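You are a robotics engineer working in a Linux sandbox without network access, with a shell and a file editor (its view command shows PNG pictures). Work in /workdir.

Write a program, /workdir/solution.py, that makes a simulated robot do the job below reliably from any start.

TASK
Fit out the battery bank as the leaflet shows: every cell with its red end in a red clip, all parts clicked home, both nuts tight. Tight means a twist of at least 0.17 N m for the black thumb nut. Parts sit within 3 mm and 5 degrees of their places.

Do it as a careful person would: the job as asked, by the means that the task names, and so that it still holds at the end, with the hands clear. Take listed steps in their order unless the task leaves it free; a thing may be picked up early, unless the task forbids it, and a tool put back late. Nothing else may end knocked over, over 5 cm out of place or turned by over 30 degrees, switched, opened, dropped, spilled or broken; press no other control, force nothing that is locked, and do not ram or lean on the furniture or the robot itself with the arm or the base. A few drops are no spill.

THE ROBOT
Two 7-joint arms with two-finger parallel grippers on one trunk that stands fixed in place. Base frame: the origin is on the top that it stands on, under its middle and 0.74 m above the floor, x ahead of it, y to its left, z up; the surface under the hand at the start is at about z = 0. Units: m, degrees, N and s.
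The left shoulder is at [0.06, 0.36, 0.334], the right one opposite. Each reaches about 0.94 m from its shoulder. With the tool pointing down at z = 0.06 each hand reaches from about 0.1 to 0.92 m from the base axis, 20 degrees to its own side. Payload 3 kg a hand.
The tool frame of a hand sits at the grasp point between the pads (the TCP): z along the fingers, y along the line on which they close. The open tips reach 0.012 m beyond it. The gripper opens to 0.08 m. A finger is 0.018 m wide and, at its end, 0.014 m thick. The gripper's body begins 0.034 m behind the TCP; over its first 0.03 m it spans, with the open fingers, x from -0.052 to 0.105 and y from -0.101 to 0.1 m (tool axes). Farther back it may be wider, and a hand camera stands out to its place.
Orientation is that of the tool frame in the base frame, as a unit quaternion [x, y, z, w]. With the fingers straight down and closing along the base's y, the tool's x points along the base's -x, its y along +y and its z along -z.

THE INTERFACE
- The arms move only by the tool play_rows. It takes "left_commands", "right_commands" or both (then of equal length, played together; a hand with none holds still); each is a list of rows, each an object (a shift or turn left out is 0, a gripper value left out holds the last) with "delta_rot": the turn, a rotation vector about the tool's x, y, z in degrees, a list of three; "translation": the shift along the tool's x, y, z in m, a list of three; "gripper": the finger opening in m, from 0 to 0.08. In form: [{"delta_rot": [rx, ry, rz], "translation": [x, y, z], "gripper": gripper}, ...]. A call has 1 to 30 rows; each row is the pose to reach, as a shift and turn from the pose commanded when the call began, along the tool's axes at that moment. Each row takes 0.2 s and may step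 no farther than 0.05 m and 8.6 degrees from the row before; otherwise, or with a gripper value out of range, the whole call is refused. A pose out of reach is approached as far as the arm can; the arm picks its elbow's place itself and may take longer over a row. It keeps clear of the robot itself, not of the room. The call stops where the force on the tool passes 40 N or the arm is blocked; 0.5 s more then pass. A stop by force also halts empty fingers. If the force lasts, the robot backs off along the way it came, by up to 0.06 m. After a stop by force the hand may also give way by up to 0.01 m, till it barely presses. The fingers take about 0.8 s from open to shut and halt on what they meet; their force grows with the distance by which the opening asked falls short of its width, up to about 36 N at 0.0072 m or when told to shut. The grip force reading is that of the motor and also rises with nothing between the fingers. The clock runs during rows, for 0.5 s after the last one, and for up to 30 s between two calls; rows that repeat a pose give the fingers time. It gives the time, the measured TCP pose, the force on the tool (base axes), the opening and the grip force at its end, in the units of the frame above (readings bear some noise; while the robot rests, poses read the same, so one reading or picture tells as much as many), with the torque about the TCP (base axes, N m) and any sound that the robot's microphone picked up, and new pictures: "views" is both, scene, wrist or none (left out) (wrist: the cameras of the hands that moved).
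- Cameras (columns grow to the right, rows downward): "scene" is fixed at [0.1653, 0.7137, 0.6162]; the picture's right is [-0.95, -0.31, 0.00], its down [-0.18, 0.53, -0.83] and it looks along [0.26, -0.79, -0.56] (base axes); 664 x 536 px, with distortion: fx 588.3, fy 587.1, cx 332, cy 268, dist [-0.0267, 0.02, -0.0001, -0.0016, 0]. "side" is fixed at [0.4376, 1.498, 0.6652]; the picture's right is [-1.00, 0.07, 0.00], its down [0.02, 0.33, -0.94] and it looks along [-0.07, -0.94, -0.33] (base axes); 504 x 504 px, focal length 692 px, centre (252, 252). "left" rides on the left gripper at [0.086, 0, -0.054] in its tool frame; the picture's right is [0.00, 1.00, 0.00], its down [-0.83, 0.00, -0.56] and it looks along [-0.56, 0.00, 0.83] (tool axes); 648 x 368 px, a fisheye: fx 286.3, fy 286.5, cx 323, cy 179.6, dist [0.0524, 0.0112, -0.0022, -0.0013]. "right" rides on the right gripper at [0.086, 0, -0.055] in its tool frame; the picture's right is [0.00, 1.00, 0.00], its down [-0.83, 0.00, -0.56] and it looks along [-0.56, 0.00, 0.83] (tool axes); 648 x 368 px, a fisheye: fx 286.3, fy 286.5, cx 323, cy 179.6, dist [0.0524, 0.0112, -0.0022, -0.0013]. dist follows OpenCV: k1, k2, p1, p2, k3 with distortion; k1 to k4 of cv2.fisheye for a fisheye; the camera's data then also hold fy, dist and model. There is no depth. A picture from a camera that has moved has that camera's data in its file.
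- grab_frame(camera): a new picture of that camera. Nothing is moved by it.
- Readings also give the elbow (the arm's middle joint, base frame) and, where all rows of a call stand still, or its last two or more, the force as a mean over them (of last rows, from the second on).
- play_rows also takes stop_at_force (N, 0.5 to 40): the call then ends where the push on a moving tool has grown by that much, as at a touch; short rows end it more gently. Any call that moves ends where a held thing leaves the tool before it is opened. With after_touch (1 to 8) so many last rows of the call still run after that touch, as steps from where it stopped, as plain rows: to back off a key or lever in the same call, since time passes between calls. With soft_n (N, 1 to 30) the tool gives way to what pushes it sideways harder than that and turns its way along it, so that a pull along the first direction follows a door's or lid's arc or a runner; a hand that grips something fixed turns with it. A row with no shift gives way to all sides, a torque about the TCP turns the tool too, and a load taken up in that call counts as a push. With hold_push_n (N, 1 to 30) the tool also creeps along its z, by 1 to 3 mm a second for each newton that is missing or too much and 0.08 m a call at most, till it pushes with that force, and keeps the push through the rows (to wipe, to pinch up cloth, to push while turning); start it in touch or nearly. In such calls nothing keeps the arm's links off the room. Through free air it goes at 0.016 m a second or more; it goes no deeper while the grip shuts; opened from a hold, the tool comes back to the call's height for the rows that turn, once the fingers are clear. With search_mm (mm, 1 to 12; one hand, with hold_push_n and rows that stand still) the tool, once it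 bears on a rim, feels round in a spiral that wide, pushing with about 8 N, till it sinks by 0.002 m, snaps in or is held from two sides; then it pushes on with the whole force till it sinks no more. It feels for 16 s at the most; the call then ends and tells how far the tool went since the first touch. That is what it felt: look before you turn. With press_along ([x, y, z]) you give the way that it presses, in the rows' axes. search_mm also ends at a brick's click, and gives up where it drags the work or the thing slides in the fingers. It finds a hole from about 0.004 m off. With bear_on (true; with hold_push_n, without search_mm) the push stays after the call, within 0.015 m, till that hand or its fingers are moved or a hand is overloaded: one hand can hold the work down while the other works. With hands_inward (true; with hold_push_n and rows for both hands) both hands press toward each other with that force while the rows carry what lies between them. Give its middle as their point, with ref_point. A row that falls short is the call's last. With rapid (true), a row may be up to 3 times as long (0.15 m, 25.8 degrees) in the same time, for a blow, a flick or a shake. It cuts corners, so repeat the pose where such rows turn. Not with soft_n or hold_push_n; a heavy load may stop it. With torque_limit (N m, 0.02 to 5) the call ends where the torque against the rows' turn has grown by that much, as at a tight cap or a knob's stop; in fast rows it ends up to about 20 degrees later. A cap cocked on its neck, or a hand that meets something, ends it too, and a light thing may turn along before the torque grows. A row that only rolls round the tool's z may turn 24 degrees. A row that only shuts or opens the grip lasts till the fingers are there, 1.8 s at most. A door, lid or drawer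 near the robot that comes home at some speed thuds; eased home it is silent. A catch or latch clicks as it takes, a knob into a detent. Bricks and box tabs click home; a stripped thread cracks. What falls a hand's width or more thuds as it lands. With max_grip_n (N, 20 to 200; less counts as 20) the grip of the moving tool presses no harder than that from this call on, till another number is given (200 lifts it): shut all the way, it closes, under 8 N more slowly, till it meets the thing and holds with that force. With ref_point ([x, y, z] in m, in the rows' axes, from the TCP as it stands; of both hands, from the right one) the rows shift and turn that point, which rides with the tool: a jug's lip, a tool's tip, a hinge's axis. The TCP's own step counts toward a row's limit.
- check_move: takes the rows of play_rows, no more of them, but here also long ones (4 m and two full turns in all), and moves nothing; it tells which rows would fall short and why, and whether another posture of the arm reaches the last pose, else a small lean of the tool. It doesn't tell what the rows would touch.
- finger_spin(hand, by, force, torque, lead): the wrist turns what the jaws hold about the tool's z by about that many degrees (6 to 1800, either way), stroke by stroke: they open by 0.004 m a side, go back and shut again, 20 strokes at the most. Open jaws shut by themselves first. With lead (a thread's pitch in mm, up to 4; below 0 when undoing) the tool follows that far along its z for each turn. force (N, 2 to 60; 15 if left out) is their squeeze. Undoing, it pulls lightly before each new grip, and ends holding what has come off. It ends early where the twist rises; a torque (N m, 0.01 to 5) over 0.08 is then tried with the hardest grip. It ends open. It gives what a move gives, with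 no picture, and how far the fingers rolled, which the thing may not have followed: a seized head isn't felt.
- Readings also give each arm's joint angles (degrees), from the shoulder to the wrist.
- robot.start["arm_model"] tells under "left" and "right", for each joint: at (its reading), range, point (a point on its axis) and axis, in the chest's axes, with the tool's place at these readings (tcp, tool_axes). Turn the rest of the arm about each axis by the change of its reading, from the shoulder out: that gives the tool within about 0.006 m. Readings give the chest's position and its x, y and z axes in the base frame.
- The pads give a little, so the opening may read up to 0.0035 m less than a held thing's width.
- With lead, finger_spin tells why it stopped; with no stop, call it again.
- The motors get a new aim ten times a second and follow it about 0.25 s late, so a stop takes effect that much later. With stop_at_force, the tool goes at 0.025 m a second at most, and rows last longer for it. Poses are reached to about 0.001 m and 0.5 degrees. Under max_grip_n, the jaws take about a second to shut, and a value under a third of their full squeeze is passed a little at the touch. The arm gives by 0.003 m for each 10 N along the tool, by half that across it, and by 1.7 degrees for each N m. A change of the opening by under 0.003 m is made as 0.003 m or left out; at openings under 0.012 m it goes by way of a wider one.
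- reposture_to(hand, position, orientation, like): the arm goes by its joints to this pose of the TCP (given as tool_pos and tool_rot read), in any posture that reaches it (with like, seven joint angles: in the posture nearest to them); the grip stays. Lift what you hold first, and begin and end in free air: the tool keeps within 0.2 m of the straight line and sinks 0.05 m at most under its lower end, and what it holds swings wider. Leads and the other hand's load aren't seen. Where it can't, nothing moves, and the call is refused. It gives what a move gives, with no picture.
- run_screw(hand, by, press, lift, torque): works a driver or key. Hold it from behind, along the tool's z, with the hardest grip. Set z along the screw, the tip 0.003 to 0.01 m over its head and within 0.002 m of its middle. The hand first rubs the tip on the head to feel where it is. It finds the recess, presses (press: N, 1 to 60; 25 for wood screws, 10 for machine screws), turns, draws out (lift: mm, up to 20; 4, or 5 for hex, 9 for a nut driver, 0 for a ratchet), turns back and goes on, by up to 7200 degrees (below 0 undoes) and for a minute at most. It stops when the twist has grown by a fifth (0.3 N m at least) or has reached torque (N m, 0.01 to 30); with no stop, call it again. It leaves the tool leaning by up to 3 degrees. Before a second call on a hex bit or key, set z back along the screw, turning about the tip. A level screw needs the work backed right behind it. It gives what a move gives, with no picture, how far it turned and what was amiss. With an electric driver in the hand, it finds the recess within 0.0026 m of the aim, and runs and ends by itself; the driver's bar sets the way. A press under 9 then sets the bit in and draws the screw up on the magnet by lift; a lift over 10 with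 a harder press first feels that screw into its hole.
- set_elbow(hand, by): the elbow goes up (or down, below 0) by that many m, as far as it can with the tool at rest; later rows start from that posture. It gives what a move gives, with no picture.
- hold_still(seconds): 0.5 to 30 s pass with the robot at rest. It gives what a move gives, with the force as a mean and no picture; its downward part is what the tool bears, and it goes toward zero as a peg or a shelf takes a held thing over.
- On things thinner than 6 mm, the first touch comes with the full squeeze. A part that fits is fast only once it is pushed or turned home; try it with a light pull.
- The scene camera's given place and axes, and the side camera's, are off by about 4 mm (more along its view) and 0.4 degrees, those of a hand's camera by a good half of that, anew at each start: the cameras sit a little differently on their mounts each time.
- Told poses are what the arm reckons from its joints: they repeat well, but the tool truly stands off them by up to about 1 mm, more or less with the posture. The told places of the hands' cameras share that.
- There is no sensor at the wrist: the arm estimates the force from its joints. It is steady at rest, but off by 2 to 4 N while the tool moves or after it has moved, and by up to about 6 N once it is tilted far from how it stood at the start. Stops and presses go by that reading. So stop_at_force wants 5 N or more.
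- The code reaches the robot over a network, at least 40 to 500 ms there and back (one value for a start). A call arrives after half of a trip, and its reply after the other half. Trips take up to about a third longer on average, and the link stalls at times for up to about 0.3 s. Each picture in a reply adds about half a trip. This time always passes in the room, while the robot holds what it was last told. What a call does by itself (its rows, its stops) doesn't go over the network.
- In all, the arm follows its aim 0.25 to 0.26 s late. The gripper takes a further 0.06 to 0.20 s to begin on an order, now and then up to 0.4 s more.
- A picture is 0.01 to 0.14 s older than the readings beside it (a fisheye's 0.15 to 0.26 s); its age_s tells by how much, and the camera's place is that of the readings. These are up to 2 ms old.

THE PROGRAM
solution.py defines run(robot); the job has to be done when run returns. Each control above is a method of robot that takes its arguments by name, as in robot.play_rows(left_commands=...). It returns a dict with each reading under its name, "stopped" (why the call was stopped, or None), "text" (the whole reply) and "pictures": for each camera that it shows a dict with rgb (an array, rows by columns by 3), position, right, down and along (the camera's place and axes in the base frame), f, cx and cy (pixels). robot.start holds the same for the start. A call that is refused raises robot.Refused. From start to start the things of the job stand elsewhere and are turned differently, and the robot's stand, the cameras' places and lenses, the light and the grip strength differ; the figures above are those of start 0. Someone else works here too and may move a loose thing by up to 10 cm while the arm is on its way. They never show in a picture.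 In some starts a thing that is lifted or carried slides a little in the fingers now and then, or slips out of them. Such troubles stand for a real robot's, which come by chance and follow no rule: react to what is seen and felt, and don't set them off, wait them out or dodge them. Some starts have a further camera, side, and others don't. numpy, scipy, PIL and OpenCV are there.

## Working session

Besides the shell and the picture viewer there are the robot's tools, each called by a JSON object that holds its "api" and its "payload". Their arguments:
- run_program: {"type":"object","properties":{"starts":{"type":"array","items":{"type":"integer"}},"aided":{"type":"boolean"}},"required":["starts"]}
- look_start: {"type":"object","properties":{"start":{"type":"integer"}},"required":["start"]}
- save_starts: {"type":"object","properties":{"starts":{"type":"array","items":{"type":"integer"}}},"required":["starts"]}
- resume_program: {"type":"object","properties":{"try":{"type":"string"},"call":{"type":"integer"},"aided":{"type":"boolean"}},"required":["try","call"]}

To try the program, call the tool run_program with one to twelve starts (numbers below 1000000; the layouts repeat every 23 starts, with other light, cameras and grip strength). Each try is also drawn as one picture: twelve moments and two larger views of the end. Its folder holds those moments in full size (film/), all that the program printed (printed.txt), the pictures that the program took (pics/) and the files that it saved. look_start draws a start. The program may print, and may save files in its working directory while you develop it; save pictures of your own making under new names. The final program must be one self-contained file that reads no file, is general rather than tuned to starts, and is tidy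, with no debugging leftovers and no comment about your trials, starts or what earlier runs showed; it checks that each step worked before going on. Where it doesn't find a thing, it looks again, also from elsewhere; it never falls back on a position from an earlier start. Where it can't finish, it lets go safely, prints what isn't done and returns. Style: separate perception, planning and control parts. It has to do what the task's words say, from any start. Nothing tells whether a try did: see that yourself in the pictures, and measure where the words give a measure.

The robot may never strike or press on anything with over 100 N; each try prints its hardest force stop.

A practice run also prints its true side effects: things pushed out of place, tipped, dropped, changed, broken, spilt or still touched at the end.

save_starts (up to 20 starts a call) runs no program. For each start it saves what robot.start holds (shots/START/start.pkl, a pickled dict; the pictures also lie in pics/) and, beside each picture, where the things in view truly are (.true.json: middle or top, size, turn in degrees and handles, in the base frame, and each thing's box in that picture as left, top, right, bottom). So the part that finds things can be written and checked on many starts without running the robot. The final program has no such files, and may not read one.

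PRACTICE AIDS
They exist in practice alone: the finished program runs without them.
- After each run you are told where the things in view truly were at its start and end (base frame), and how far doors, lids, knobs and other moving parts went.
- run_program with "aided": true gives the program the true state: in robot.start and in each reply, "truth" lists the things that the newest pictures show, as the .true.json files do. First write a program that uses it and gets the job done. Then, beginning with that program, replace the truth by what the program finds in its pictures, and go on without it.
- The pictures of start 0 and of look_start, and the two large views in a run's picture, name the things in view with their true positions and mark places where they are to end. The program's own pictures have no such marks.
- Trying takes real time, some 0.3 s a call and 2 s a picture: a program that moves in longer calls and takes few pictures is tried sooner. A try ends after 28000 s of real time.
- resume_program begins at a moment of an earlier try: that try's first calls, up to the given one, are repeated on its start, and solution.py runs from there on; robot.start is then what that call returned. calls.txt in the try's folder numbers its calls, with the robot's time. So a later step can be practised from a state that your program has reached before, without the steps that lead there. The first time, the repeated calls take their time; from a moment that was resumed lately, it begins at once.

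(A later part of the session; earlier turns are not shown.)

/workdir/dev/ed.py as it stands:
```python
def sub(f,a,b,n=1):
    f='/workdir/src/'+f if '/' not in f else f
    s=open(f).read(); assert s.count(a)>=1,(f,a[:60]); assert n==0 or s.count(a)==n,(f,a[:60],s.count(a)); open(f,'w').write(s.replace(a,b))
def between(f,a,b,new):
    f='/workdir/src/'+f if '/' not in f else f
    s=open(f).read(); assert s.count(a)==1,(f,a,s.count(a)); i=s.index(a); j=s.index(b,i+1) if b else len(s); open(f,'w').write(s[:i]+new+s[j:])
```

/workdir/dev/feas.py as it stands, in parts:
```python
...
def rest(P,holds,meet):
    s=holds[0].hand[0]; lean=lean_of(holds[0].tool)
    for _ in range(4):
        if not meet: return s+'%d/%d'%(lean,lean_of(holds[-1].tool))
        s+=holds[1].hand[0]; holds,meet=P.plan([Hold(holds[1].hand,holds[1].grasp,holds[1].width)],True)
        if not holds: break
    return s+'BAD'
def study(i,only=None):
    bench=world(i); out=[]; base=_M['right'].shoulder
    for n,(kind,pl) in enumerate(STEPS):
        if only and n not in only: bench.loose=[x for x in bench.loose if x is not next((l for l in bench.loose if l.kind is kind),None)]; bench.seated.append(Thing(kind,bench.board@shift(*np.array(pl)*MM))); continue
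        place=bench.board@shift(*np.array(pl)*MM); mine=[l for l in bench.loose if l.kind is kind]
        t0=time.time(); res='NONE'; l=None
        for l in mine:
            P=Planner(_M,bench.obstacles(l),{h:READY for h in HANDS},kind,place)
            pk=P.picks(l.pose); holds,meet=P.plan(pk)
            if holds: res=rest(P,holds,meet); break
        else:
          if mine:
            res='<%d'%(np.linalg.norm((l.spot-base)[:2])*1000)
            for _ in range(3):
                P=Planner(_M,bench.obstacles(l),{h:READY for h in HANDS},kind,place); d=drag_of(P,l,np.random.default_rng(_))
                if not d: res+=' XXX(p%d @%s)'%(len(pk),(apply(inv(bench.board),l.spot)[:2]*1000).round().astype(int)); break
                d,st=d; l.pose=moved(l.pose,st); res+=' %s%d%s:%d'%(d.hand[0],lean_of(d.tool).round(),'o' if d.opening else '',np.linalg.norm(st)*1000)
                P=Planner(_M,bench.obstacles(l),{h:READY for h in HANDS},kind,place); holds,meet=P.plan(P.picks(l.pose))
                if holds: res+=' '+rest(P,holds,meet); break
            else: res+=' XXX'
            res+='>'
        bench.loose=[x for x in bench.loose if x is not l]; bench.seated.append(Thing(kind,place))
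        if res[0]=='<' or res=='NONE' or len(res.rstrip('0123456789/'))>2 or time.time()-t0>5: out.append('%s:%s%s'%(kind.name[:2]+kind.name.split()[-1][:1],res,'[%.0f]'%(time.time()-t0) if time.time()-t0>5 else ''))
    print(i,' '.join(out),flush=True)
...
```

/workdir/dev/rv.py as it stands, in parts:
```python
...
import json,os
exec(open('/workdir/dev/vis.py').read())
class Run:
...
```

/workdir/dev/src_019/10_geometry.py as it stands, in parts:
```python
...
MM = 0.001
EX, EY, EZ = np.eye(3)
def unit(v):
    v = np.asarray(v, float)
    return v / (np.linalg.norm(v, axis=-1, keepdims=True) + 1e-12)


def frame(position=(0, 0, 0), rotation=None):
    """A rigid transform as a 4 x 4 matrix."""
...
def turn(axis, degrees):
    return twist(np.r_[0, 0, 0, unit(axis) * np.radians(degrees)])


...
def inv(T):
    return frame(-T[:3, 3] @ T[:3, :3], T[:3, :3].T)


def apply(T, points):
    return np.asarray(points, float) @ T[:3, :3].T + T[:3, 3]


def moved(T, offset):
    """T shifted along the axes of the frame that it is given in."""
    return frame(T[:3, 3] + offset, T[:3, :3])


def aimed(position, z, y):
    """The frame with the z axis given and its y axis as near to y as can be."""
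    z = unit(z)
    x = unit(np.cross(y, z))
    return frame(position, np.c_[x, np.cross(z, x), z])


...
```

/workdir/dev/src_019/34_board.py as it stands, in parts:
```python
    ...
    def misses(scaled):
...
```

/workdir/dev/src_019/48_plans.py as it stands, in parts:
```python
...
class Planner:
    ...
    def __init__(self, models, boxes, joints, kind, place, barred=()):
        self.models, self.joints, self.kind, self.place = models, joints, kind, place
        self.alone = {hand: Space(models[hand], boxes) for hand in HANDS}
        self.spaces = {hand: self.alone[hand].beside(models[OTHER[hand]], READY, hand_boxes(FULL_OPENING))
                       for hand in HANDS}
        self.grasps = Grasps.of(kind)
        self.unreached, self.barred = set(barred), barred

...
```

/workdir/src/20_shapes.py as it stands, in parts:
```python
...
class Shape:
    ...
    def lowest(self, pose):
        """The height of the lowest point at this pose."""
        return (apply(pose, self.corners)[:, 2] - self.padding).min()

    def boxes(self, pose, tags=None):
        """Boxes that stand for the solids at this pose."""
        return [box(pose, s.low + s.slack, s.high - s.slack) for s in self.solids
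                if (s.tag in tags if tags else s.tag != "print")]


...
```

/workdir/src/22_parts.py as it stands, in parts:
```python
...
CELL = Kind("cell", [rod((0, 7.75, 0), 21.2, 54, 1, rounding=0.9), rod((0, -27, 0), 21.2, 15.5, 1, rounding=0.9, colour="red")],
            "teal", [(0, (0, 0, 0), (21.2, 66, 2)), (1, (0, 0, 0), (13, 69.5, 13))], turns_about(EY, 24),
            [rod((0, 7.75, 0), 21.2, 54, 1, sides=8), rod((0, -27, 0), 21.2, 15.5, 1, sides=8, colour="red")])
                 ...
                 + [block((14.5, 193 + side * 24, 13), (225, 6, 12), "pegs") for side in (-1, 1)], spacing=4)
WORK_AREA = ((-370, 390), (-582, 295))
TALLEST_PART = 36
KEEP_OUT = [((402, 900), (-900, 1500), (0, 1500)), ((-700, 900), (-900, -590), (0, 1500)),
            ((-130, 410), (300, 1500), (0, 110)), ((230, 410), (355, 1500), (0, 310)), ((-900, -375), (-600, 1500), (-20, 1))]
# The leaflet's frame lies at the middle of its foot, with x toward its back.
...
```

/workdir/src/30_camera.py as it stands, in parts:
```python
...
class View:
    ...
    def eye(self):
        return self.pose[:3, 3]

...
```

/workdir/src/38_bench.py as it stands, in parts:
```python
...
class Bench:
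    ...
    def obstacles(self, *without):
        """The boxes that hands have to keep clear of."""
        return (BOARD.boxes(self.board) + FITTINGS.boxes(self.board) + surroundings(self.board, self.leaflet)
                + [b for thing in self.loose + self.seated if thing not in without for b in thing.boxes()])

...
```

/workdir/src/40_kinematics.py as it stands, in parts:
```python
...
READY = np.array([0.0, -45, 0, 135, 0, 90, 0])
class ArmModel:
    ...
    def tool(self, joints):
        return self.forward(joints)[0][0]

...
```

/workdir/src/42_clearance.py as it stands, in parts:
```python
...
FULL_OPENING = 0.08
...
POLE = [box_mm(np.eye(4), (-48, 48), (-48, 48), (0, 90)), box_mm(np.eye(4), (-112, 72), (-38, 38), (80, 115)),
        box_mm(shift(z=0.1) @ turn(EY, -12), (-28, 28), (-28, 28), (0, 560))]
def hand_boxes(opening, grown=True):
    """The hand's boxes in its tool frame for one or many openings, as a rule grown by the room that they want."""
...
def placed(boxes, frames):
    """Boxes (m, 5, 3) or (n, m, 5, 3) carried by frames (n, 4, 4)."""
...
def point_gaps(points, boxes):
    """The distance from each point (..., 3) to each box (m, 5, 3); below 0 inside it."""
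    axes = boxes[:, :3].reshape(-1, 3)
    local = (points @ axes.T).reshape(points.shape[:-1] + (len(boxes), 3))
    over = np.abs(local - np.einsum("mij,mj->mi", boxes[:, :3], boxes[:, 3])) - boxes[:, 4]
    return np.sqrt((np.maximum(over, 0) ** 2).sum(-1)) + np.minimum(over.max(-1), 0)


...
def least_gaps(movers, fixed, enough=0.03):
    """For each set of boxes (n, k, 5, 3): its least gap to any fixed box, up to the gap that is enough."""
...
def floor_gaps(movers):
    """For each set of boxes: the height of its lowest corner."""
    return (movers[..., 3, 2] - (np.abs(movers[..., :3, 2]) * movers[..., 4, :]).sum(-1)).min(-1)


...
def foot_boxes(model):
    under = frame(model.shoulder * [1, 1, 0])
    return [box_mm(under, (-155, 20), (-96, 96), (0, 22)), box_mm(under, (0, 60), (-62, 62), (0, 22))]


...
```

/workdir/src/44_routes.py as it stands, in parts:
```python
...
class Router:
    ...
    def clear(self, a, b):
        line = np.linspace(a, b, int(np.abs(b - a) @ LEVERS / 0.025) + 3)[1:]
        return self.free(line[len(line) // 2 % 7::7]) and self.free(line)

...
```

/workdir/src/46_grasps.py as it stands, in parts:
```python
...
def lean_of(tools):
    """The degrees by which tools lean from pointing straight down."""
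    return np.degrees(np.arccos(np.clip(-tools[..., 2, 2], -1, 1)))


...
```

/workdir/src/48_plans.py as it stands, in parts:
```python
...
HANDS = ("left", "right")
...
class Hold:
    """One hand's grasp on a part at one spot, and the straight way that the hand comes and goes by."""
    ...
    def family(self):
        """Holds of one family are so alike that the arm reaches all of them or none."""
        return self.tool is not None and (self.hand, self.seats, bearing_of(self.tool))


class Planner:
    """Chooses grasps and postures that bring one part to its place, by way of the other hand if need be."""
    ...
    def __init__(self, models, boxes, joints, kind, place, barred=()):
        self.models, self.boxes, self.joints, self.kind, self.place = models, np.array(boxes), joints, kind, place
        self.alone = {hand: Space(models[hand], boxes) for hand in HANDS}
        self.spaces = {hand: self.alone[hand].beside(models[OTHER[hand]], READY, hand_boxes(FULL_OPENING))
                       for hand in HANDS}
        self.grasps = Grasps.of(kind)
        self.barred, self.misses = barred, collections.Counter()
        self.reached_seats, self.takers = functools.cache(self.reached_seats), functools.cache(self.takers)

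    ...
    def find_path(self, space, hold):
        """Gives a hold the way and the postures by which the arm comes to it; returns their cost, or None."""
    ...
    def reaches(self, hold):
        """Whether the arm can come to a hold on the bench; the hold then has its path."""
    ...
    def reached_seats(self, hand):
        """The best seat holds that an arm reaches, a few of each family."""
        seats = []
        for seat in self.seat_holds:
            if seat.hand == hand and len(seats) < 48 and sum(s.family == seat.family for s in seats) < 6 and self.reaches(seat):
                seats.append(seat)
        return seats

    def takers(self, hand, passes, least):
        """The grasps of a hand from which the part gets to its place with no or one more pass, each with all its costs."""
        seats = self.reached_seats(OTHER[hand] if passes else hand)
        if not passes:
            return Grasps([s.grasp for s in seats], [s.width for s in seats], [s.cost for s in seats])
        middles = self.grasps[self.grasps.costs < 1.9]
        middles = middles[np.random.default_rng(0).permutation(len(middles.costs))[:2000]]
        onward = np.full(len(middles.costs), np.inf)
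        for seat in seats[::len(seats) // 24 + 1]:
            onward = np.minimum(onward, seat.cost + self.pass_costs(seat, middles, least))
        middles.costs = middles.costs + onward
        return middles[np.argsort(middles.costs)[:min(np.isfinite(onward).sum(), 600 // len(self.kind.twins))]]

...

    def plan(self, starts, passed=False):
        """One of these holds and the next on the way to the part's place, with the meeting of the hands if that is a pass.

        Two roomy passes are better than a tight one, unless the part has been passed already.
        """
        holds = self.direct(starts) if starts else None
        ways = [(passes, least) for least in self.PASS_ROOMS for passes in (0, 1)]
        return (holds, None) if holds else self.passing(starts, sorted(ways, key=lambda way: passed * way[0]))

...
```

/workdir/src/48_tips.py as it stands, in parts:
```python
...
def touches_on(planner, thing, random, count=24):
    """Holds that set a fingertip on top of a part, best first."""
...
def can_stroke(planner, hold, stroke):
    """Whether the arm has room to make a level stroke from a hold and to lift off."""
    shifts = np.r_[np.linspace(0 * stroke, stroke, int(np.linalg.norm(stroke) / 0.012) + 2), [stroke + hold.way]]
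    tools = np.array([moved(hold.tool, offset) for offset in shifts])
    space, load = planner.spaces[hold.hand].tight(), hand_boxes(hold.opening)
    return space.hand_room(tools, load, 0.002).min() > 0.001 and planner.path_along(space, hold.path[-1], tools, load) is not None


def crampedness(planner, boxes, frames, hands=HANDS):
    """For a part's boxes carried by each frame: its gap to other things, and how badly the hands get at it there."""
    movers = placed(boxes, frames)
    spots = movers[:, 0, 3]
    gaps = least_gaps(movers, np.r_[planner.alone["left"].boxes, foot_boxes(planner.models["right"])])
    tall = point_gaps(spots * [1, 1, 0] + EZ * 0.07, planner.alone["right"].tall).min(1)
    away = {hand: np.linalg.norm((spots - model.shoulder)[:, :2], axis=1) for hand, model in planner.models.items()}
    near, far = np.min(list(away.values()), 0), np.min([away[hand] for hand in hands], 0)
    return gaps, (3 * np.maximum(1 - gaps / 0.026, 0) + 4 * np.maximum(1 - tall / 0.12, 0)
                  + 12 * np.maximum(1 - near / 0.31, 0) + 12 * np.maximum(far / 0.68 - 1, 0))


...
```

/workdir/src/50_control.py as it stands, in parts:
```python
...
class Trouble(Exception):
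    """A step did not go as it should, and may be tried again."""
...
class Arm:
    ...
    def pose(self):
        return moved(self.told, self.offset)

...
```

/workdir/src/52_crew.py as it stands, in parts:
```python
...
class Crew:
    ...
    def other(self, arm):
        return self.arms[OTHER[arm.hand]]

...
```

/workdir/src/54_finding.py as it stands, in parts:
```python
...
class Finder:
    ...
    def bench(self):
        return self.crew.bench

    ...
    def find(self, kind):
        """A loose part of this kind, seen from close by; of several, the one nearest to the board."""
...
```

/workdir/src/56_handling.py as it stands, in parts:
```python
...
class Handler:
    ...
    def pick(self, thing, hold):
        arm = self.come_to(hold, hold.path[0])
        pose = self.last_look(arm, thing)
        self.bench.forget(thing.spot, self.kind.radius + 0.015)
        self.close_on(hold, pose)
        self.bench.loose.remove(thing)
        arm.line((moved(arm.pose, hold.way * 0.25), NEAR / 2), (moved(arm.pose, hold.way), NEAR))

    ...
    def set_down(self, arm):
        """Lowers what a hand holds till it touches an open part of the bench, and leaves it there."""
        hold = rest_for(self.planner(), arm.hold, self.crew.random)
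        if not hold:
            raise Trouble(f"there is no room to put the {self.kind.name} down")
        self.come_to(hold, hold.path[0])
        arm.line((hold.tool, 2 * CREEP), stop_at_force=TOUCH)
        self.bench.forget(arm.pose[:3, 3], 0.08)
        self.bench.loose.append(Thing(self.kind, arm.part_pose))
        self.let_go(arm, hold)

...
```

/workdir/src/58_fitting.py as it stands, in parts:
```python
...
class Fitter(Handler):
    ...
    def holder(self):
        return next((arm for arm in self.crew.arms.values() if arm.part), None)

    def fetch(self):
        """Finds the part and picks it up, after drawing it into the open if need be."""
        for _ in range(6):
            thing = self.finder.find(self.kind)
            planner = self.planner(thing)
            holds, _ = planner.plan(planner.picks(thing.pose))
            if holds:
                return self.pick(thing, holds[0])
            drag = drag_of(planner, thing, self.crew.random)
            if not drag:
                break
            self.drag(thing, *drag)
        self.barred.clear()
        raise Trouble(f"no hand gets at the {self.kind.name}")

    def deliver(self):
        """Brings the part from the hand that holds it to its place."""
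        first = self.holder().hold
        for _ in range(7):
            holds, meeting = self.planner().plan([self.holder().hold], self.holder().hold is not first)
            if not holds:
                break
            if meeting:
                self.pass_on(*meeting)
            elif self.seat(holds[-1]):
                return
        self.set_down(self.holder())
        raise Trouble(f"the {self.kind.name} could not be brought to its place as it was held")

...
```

View /workdir/view/a.png

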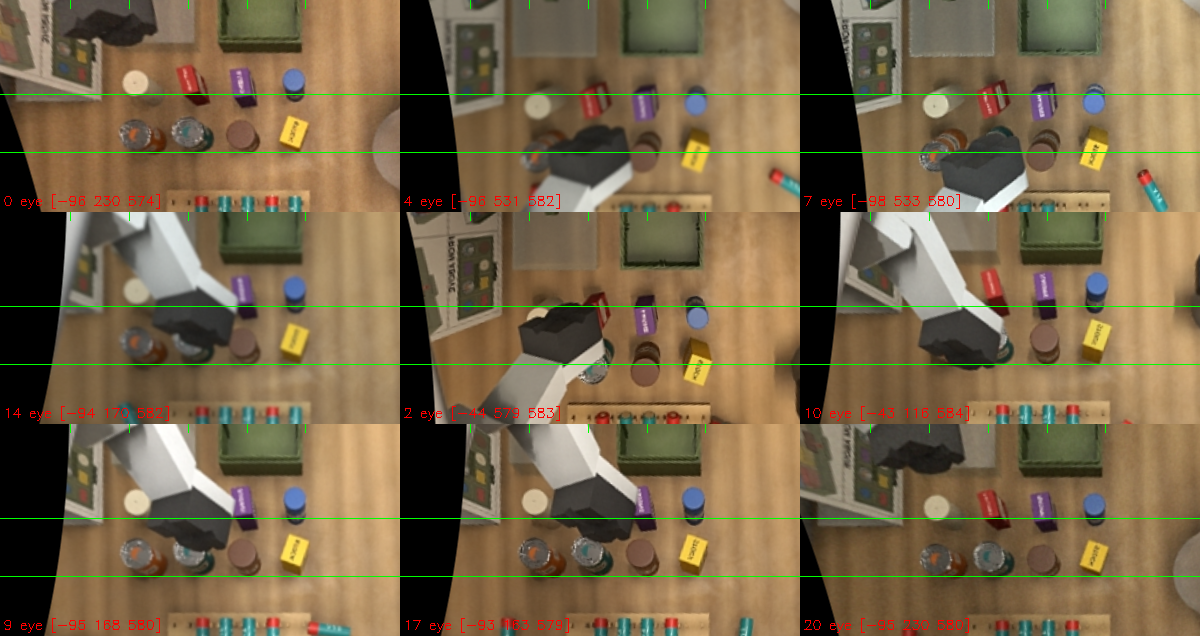

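```bash
cd /workdir/dev && export OMP_NUM_THREADS=1 OPENBLAS_NUM_THREADS=1 && cat > /tmp/e8.py <<'EOF'
import sys; sys.path.insert(0,'/workdir/dev')
from ed import *
sub('22_parts.py','((-130, 410), (300, 1500), (0, 110))','((-108, 188), (297, 1500), (0, 95))')
sub('22_parts.py','(-582, 295))','(-582, 345))')
F='48_plans.py'
between(F,'''        seats = []
        for seat in self.seat_holds:''','    def takers','''        seats = []
        for alike, seat in itertools.product((6, 24), self.seat_holds):
            if (seat.hand == hand and len(seats) < 48 and seat not in seats
                    and sum(other.family == seat.family for other in seats) < alike and self.reaches(seat)):
                seats.append(seat)
        return seats

''')
sub(F,'''"""The best seat holds that an arm reaches, a few of each family."""''','''"""The best seat holds that an arm reaches, of as many families as can be."""''')
sub(F,'''        self.models, self.boxes, self.joints, self.kind, self.place = models, np.array(boxes), joints, kind, place
''','''        self.models, self.joints, self.kind, self.place = models, joints, kind, place
        self.boxes = np.array(list(boxes) + POLE + [b for model in models.values() for b in foot_boxes(model)])
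''')
sub(F,'''    def plan(self, starts, passed=False):''','''    def has_plan(self, pose):
        """Whether the part could be brought to its place if it lay at this pose."""
        self.misses.clear()
        return self.plan(self.picks(pose))[0] is not None

    def plan(self, starts, passed=False):''')
between('48_tips.py','def crampedness',None,'''def crampedness(planner, boxes, frames, needed=()):
    """For a part's boxes carried by each frame: its gap to other things, and how badly a hand, or all needed, get at it."""
    movers = placed(boxes, frames)
    spots = movers[:, 0, 3]
    gaps = least_gaps(movers, planner.boxes, 0.05)
    tall = point_gaps(spots * [1, 1, 0] + EZ * 0.07, planner.alone["right"].tall).min(1)
    away = {hand: np.linalg.norm((spots - model.shoulder)[:, :2], axis=1) for hand, model in planner.models.items()}
    near = np.min(list(away.values()), 0)
    far = np.max([near] + [away[hand] for hand in needed], 0)
    return gaps, (3 * np.maximum(1 - gaps / 0.026, 0) + 0.5 * (1 - gaps / 0.05) + 4 * np.maximum(1 - tall / 0.135, 0)
                  + 12 * np.maximum(1 - near / 0.31, 0) + 12 * np.maximum(far / 0.68 - 1, 0))


def drag_of(planner, thing, random):
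    """A hold and a stroke that draw a part over the bench toward where it can be grasped; None if there are no such."""
    lengths = np.r_[0, 3, 7, 12:220:8] * MM
    bearings = np.radians(np.arange(0, 360, 5))
    strokes = np.c_[np.cos(bearings), np.sin(bearings), 0 * bearings][:, None] * lengths[:, None]
    frames = np.array([frame(stroke) for stroke in strokes.reshape(-1, 3)])
    gaps, cramped = (v.reshape(strokes.shape[:2]) for v in crampedness(planner, np.array(thing.boxes(["body"])), frames))
    free = np.logical_and.accumulate(gaps > min(gaps[0, 0], 0.003) - 0.0015, 1) & (lengths > 0.01)
    if thing.kind is CELL:
        free &= np.abs(unit(strokes) @ thing.pose[:3, 1]) > 0.93
    touches = touches_on(planner, thing, random) if free.any() else []
    tried, found = [], []
    for k in np.argsort((cramped + lengths / 0.15)[free]):
        stroke = strokes[free][k]
        if len(tried) == 60 or len(found) == 10:
            break
        if all(np.linalg.norm(stroke - other) > 0.25 * np.linalg.norm(stroke) for other in tried):
            tried.append(stroke)
            hold = next((hold for hold in touches if can_stroke(planner, hold, stroke)), None)
            if hold and planner.has_plan(moved(thing.pose, stroke)):
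                return hold, stroke
            found += [(hold, stroke, cramped[free][k])] if hold else []
    return next(((hold, stroke) for hold, stroke, then in found if then < cramped[0, 0] - 0.3), None)


def rest_for(planner, held, board, random):
    """A hold at which a hand sets what it has on an open part of the bench, from where it gets to its place if can be."""
    shape, ahead = planner.kind.shape, held.grasp[:3, 2]
    under = max(shape.rests, key=lambda direction: direction @ ahead)
    lying = turn(EY, 180) @ inv(aimed((0, 0, 0), under if under @ ahead > 0.8 else ahead, held.grasp[:3, 1]))
    lying[2, 3] = max(-shape.lowest(lying), 0.0015 - floor_gaps(placed(hand_boxes(held.width), (lying @ held.grasp)[None]))[0])
    spots = np.c_[random.uniform(*np.transpose(WORK_AREA) * MM, (2000, 2)), np.zeros(2000)]
    poses = np.array([board @ frame(spot) @ turn(EZ, 15 * random.integers(24)) @ lying for spot in spots])
    seaters = [hand for hand in HANDS if planner.reached_seats(hand)]
    gaps, cramped = crampedness(planner, np.array(shape.boxes(np.eye(4))), poses, [held.hand] + seaters * (len(seaters) == 1))
    found = []
    for k in np.argsort(cramped + 9 * (gaps < 0.004))[:150]:
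        hold = Hold(held.hand, held.grasp, held.width, 0, poses[k] @ held.grasp, min(held.width + 0.012, FULL_OPENING), (EZ * 0.06,))
        if (len(found) < 8 and gaps[k] > 0.004 and hold.family not in planner.barred
                and planner.find_path(planner.spaces[held.hand], hold)):
            if planner.has_plan(poses[k]):
                return hold
            found.append(hold)
    return found[0] if found else None
''')
sub('56_handling.py','rest_for(self.planner(), arm.hold, self.crew.random)','rest_for(self.planner(), arm.hold, self.bench.board, self.crew.random)')
between('58_fitting.py','    def fetch(self','    def deliver','''    def fetch(self):
        """Finds the part and picks it up, after carrying or drawing it into the open if need be."""
        for _ in range(6):
            thing = self.finder.find(self.kind)
            planner = self.planner(thing)
            picks = planner.picks(thing.pose)
            holds, _ = planner.plan(picks)
            if holds:
                return self.pick(thing, holds[0])
            if not any(map(planner.reached_seats, HANDS)):
                break
            hold = next(filter(planner.reaches, picks), None)
            drag = not hold and drag_of(planner, thing, self.crew.random)
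            if hold:
                self.pick(thing, hold)
                self.set_down(self.holder())
            elif drag:
                self.drag(thing, *drag)
            else:
                break
        self.barred.clear()
        raise Trouble(f"no way was found to bring the {self.kind.name} to its place")

''')
P='/workdir/dev/feas.py'
between(P,"            for _ in range(3):","                P=Planner(_M,bench.obstacles(l),{h:READY for h in HANDS},kind,place); holds","""            for _ in range(4):
                P=Planner(_M,bench.obstacles(l),{h:READY for h in HANDS},kind,place); rnd=np.random.default_rng(_)
                if not any(map(P.reached_seats,HANDS)): res+=' NOSEAT'; break
                h=next(filter(P.reaches,P.picks(l.pose)),None); d=rest_for(P,h,bench.board,rnd) if h else drag_of(P,l,rnd)
                if not d: res+=' XXX(p%d @%s)'%(len(pk),(apply(inv(bench.board),l.spot)[:2]*1000).round().astype(int)); break
                if h: l.pose=d.tool@inv(d.grasp); res+=' stage%s'%(apply(inv(bench.board),l.spot)[:2]*1000).round().astype(int)
                else: d,st=d; l.pose=moved(l.pose,st); res+=' %s%d%s:%d'%(d.hand[0],lean_of(d.tool).round(),'o' if d.opening else '',np.linalg.norm(st)*1000)
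""")
sub(P,"len(res.rstrip('0123456789/'))>2 or time.time()-t0>5","len(res.rstrip('0123456789/'))>3 or time.time()-t0>12")
EOF
python /tmp/e8.py; (timeout 570 python feas.py 10 14 17 > /tmp/a.txt 2>&1 & timeout 570 python feas.py 2 7 4 > /tmp/b.txt 2>&1; wait); cat /tmp/a.txt /tmp/b.txt
```

```text
10 nun:<506 stage[196 208] l0/0>[7] grf:<204 stage[163 125] lrl14/15>[7] blf:<312 NOSEAT>
14 orf:<507 r0:84 rl29/15>[5]
17 pur:<154 r36:211 rlr0/0>[35] yef:<524 r0:44 XXX(p0 @[ 151 -169])> blf:rlrlrBAD[5]
2 nun:<531 stage[157  82] l0/0>[16] yef:<305 r0:212 rlr0/30>[9] grf:<348 r0:92 rlr30/29>[9] orf:<160 stage[157  67] lrl14/0>[17] isl:rlrlrBAD
7 pur:<136 r39:211 rl15/29>[15]
4 cec:<372 l40:20 lr45/0>[10] yef:<131 XXX(p2 @[-150 -112])>[27] blf:<511 stage[ 229 -426] rlrlrBAD>[21]
```

```bash
cd /workdir; wc -l src/*.py dev/probe.py dev/head.py; cat dev/pb.sh; cat dev/head.py; ls
```

```text
    63 src/10_geometry.py
   147 src/20_shapes.py
   108 src/22_parts.py
   147 src/30_camera.py
    70 src/31_colour.py
   148 src/32_fit.py
   152 src/34_board.py
   212 src/36_poses.py
   212 src/38_bench.py
   125 src/40_kinematics.py
   161 src/42_clearance.py
    90 src/44_routes.py
    69 src/46_grasps.py
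   276 src/48_plans.py
   118 src/48_tips.py
    53 src/49_viewpoints.py
   105 src/50_control.py
    82 src/52_crew.py
   122 src/54_finding.py
   147 src/56_handling.py
   172 src/58_fitting.py
    21 src/60_job.py
   109 dev/probe.py
     9 dev/head.py
  2918 total
#!/bin/bash
# pb.sh "DO-expression" GO_ON : practice build with tracer
cd /workdir; (cat dev/head.py src/[1-8]*.py; echo; echo "DO=list(${1:-range(18)}); GO_ON=${2:-0}; CAP=${CAP:-2400}"; cat dev/probe.py $3) > solution.py; python -m pyflakes solution.py 2>/dev/null | head; python -c "import solution"
import numpy as np, cv2, itertools, pickle, time
from scipy.ndimage import gaussian_filter1d
from scipy.optimize import least_squares
from scipy.spatial import ConvexHull, KDTree
from scipy.spatial.transform import Rotation
import functools
import copy
import collections
import contextlib
dev
log.txt
pics
runs
shots
solution.py
src
start0
view
```

```bash
cd /workdir; cat src/50_control.py src/52_crew.py src/54_finding.py
```

```text
# ======================================================================================
# Control: one arm
# ======================================================================================

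class Trouble(Exception):
    """A step did not go as it should, and may be tried again."""


class Impasse(Exception):
    """A step cannot be done."""


def as_list(values):
    return [float(v) for v in values]


class Arm:
    """One arm with its hand and camera. Poses are in the frame that both arms share."""

    def __init__(self, robot, hand):
        self.robot, self.hand = robot, hand
        self.model = ArmModel(robot.start, hand)
        self.offset, self.correction = np.zeros(3), np.eye(4)
        self.part = self.hold = None
        self.sounds = ""
        self.read(robot.start)
        self.mount = inv(self.told) @ View(robot.start["pictures"][hand]).told

    def read(self, reply, aim=None):
        """Takes in a reply. The arm stands off the pose that it aims at only while it presses on something."""
        hand = self.hand
        self.told = frame(reply[hand + "_tool_pos"], Rotation.from_quat(reply[hand + "_tool_rot"]).as_matrix())
        self.joints, self.width = np.array(reply[hand + "_joint angles"]), reply[hand + "_width"]
        self.force, self.stopped = np.array(reply[hand + "_ft_force"]), reply.get("stopped") or ""
        self.sounds += str(reply.get("heard") or "")
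        self.aim = aim if aim is not None and not self.stopped and np.linalg.norm(self.force) > 5 else self.told
        return reply

    @property
    def pose(self):
        return moved(self.told, self.offset)

    @property
    def part_pose(self):
        return self.pose @ inv(self.hold.grasp)

    @property
    def load(self):
        """The boxes of the hand and of what it holds, in the tool frame."""
        return loaded(self.part, self.hold.grasp, self.width) if self.part else hand_boxes(self.width)

    def grips(self, width):
        """Whether the shut fingers are as far apart as a thing of this width keeps them."""
        return -0.004 < self.width - width < 0.002

    def hop(self, joints):
        """Goes to a posture by the joints; tells whether the robot took the order."""
        aim = moved(self.model.tool(joints), -self.offset)
        try:
            self.read(self.robot.reposture_to(hand=self.hand, position=as_list(aim[:3, 3]), like=as_list(joints),
                                              orientation=as_list(Rotation.from_matrix(aim[:3, :3]).as_quat())))
        except self.robot.Refused:
            return False
        return True

    def play(self, steps, opening=None, **options):
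        """Plays rows given as twists from the present aim; tells why they were stopped, if they were."""
        rows = [{"translation": as_list(step[:3]), "delta_rot": as_list(np.degrees(step[3:]))} for step in steps]
        if opening is not None:
            rows[0]["gripper"] = float(opening)
        aim = None if "hold_push_n" in options else self.aim @ twist(steps[-1])
        self.read(self.robot.play_rows(**{self.hand + "_commands": rows}, **options), aim)
        return self.stopped

    def line(self, *legs, **options):
        """Moves the tool along straight legs, each a pose and a speed (m/s); tells why it stopped short, if it did."""
        poses = [self.aim]
        for tool, speed in legs:
            start, step = poses[-1], untwist(inv(poses[-1]) @ moved(tool, -self.offset))
            count = int(max(np.linalg.norm(step[:3]) / (0.2 * speed), np.linalg.norm(step[3:]) / 0.07, 0.05) + 0.95)
            poses += [start @ twist(step * (k + 1) / count) for k in range(count)]
        for first in range(1, len(poses), 30):
            if self.play([untwist(inv(self.aim) @ pose) for pose in poses[first:first + 30]], **options):
                break
        return self.stopped

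    def grip(self, opening):
        self.play([np.zeros(6)], opening)

    def feel_for_hole(self, reach, push):
        """Bears straight down and feels round in a spiral till what the hand holds sinks in."""
        self.play([np.zeros(6)] * 3, hold_push_n=push, search_mm=reach / MM, press_along=as_list(-self.told[2, :3]))

    def spin(self, degrees, torque, pitch):
        """Turns what the jaws hold along a thread; returns how far the fingers rolled."""
        reply = self.robot.finger_spin(hand=self.hand, by=float(degrees), force=15, torque=torque,
                                       lead=float(np.sign(degrees) * pitch / MM))
        return self.read(reply).get("fingers rolled", 0)

    def look(self):
        view = View(self.robot.grab_frame(camera=self.hand)["pictures"][self.hand], self.hand)
        view.place(self.correction, self.offset)
        return view


# ======================================================================================
# Control: both arms over the bench
# ======================================================================================

class Crew:
    """Moves the two arms, one at a time, clear of each other and of what stands on the bench."""

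    def __init__(self, robot):
        self.arms = {hand: Arm(robot, hand) for hand in HANDS}
        self.models = {hand: arm.model for hand, arm in self.arms.items()}
        self.feet = POLE + [b for model in self.models.values() for b in foot_boxes(model)]
        self.bench = None
        self.random = np.random.default_rng(1)

    def other(self, arm):
        return self.arms[OTHER[arm.hand]]

    def space(self, arm, other_joints=None):
        """The room for free moves; they pass over the height of any loose part, seen or not."""
        other, bench = self.other(arm), self.bench
        boxes = bench.obstacles() + [box_mm(bench.board, *WORK_AREA, (0, TALLEST_PART))] if bench else []
        return Space(arm.model, boxes).beside(other.model, other.joints if other_joints is None else other_joints, other.load)

    def travel(self, arm, goal):
        """Takes an arm through free air to a posture, with as much room as there is."""
        space = self.space(arm)
        for attempt, room in enumerate((0.018, 0.018, 0.011, 0.011, 0.006, 0.006)):
            router = Router(space, arm.load, arm.joints, goal, room, self.random)
            hops = router.route(straight=attempt != 1)
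            if hops and self.hop_along(arm, router, hops):
                return
        raise Trouble(f"the {arm.hand} arm has no way to where it is needed")

    @staticmethod
    def hop_along(arm, router, hops):
        """Tells whether the arm got through all hops. One that the robot refuses is halved, or if short, made by rows."""
        for _ in range(len(hops) + 12):
            if not hops or not router.clear(arm.joints, hops[0]):
                break
            if not arm.hop(hops[0]):
                if effort(arm.joints, hops[0]) > 0.4:
                    hops.insert(0, (arm.joints + hops[0]) / 2)
                    continue
                arm.line((arm.model.tool(hops[0]), 0.08))
            if arm.stopped:
                raise Trouble(f"the {arm.hand} arm was stopped on its way")
            hops.pop(0)
        return not hops

    def park(self, arm):
        if np.abs(arm.joints - READY)[:6].max() > 4:
            self.travel(arm, np.r_[READY[:6], np.clip(arm.joints[6], -45, 45)])

    def look_at(self, target, distance, rise, earlier=(), hands=HANDS):
        """Takes a picture of a spot from a new side, with whichever hand gets there best."""
        for _ in range(3):
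            options = []
            for arm in (self.arms[hand] for hand in hands):
                cost, posture = viewpoint(self.space(arm, READY), arm.mount, arm.load, arm.joints, target, distance, rise,
                                          [view.pose for view in earlier], self.random)
                if posture is not None:
                    options.append((cost + 0.45 * effort(np.r_[self.other(arm).joints[:6], 0], READY), posture, arm))
            if options:
                _, posture, arm = min(options, key=lambda option: option[0])
                with contextlib.suppress(Trouble):
                    self.park(self.other(arm))
                    self.travel(arm, posture)
                    return self.look(arm)
        return None

    def look(self, arm):
        """A picture from where the hand is, with what is known to stand in its way."""
        view = arm.look()
        view.hands = [b for a in self.arms.values()
                      for b in placed(hand_boxes(a.hold.width + 0.005 if a.part else a.width, False), a.pose[None])[0]]
        view.balls = np.concatenate([np.c_[a.model.forward(a.joints)[1][0], ArmModel.RADIUS][ArmModel.LINK < (7 if a is arm else 8)]
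                                     for a in self.arms.values()])
        if self.bench:
            self.bench.furnish(view)
        return view


# ======================================================================================
# Control: looking for things
# ======================================================================================

class Finder:
    """Takes the hand cameras to where the bench wants looking at."""

    LOOKOUT = np.array([18.0, -33, 0, 126, 0, 121, 10])
    # Spots round the board (its frame, mm) from over which the whole bench is seen.
    SURVEY = [(-170, 150), (170, 130), (-190, -150), (160, -180), (-120, -440), (170, -440)]

    def __init__(self, crew):
        self.crew = crew

    @property
    def bench(self):
        return self.crew.bench

    def look_at(self, spot, distance, rise, earlier=(), hands=HANDS):
        """A list of one picture of the bench round a spot, or an empty one if no camera gets there."""
        view = self.crew.look_at(np.r_[spot[:2], max(spot[2] + 0.022, 0.045)], distance, rise, earlier, hands)
        return [view] if view else []

    def take_bearings(self):
        """Finds the board and the leaflet, learns how the cameras sit, and takes stock of the parts."""
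        crew, views = self.crew, []
        for arm in crew.arms.values():
            crew.park(arm)
        for swing in (0, 25, -12, 12):
            for arm in crew.arms.values():
                if swing:
                    crew.park(crew.other(arm))
                crew.travel(arm, self.LOOKOUT + swing * np.eye(7)[0])
                views.append(crew.look(arm))
            board = find_board(views)
            if board is not None and self.calibrate_on(board, views):
                break
        else:
            raise Impasse("the board is nowhere to be seen")
        self.bench.spot_leaflet(views)
        for x, y in self.SURVEY:
            views += self.look_at(apply(self.bench.board, (x * MM, y * MM, 0)), 0.27, 78)
        self.bench.spot_leaflet(views)
        for view in views:
            self.bench.take_in(view)
        self.bench.take_stock()

    def calibrate_on(self, board, views):
        """Adds pictures of the board's marks to the views and sets both arms right by them; tells whether that worked."""
        crew = self.crew
        crew.bench, close = Bench(board, crew.feet), []
        for hand in HANDS:
            own = []
            for distance, rise in ((0.26, 75), (0.17, 62), (0.17, 62), (0.17, 62)):
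                own += self.look_at(board[:3, 3], distance, rise, own, (hand,))
            close += own
        board, hands, counts = calibrate(views + close, board, {hand: arm.mount for hand, arm in crew.arms.items()})
        views += close
        if min(counts.values()) < 12:
            return False
        self.bench.board = board
        for hand, arm in crew.arms.items():
            arm.correction, arm.offset = hands[hand]
        for view in views:
            view.place(*hands[view.hand])
        return True

    def inspect(self, thing):
        """Looks at a loose thing from close by till it is plain how it lies; returns it as now known, or None."""
        bench, views, found = self.bench, [], None
        for count in range(1, 6):
            for view in self.look_at(thing.spot, 0.13, 55, views):
                bench.take_in(view)
                views.append(view)
                if count > 1 and not shows(view, found or thing):
                    views, found = [view], None
            if views and count != 2:
                found = bench.identify(thing.kind.colour, (found or thing).spot, views[-3:], True)
                if not found or (found.lead > 100 and (len(views) >= 3 or (found.flat and not found.kind.pinned))):
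                    break
        bench.loose.remove(thing)
        if not found:
            self.look_round(thing.spot)
            return None
        bench.loose = [other for other in bench.loose if other not in bench.clashes(found)] + [found]
        bench.review(found, views[-3:])
        return found

    def look_round(self, spot):
        """Takes stock anew round a spot where things have changed."""
        bench, views = self.bench, []
        bench.forget(spot, 0.13)
        for _ in range(2):
            for view in self.look_at(spot, 0.24, 76, views):
                bench.take_in(view)
                views.append(view)
        bench.take_stock(region=bench.around(spot, 0.16))

    def find(self, kind):
        """A loose part of this kind, seen from close by; of several, the one nearest to the board."""
        bench, sweeps = self.bench, 0
        for _ in range(40):
            likely = [thing for thing in bench.loose
                      if thing.kind is kind or (thing.kind.colour == kind.colour and not thing.inspected)]
            if likely:
                thing = self.inspect(max(likely, key=lambda t: (t.kind is kind, min(t.credence, 0.5),
                                                                -np.linalg.norm(t.spot - bench.board[:3, 3]))))
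                if thing and thing.kind is kind:
                    return thing
                continue
            spot, want = bench.least_known(kind.colour)
            if want < 0.08:
                if sweeps == 2:
                    break
                sweeps += 1
                bench.forget(spot, np.inf)
            for view in self.look_at(spot, 0.24 - 0.03 * sweeps, 76 - 12 * sweeps):
                bench.take_in(view)
            bench.take_stock([kind.colour])
        raise Impasse(f"no {kind.name} is to be found")
```

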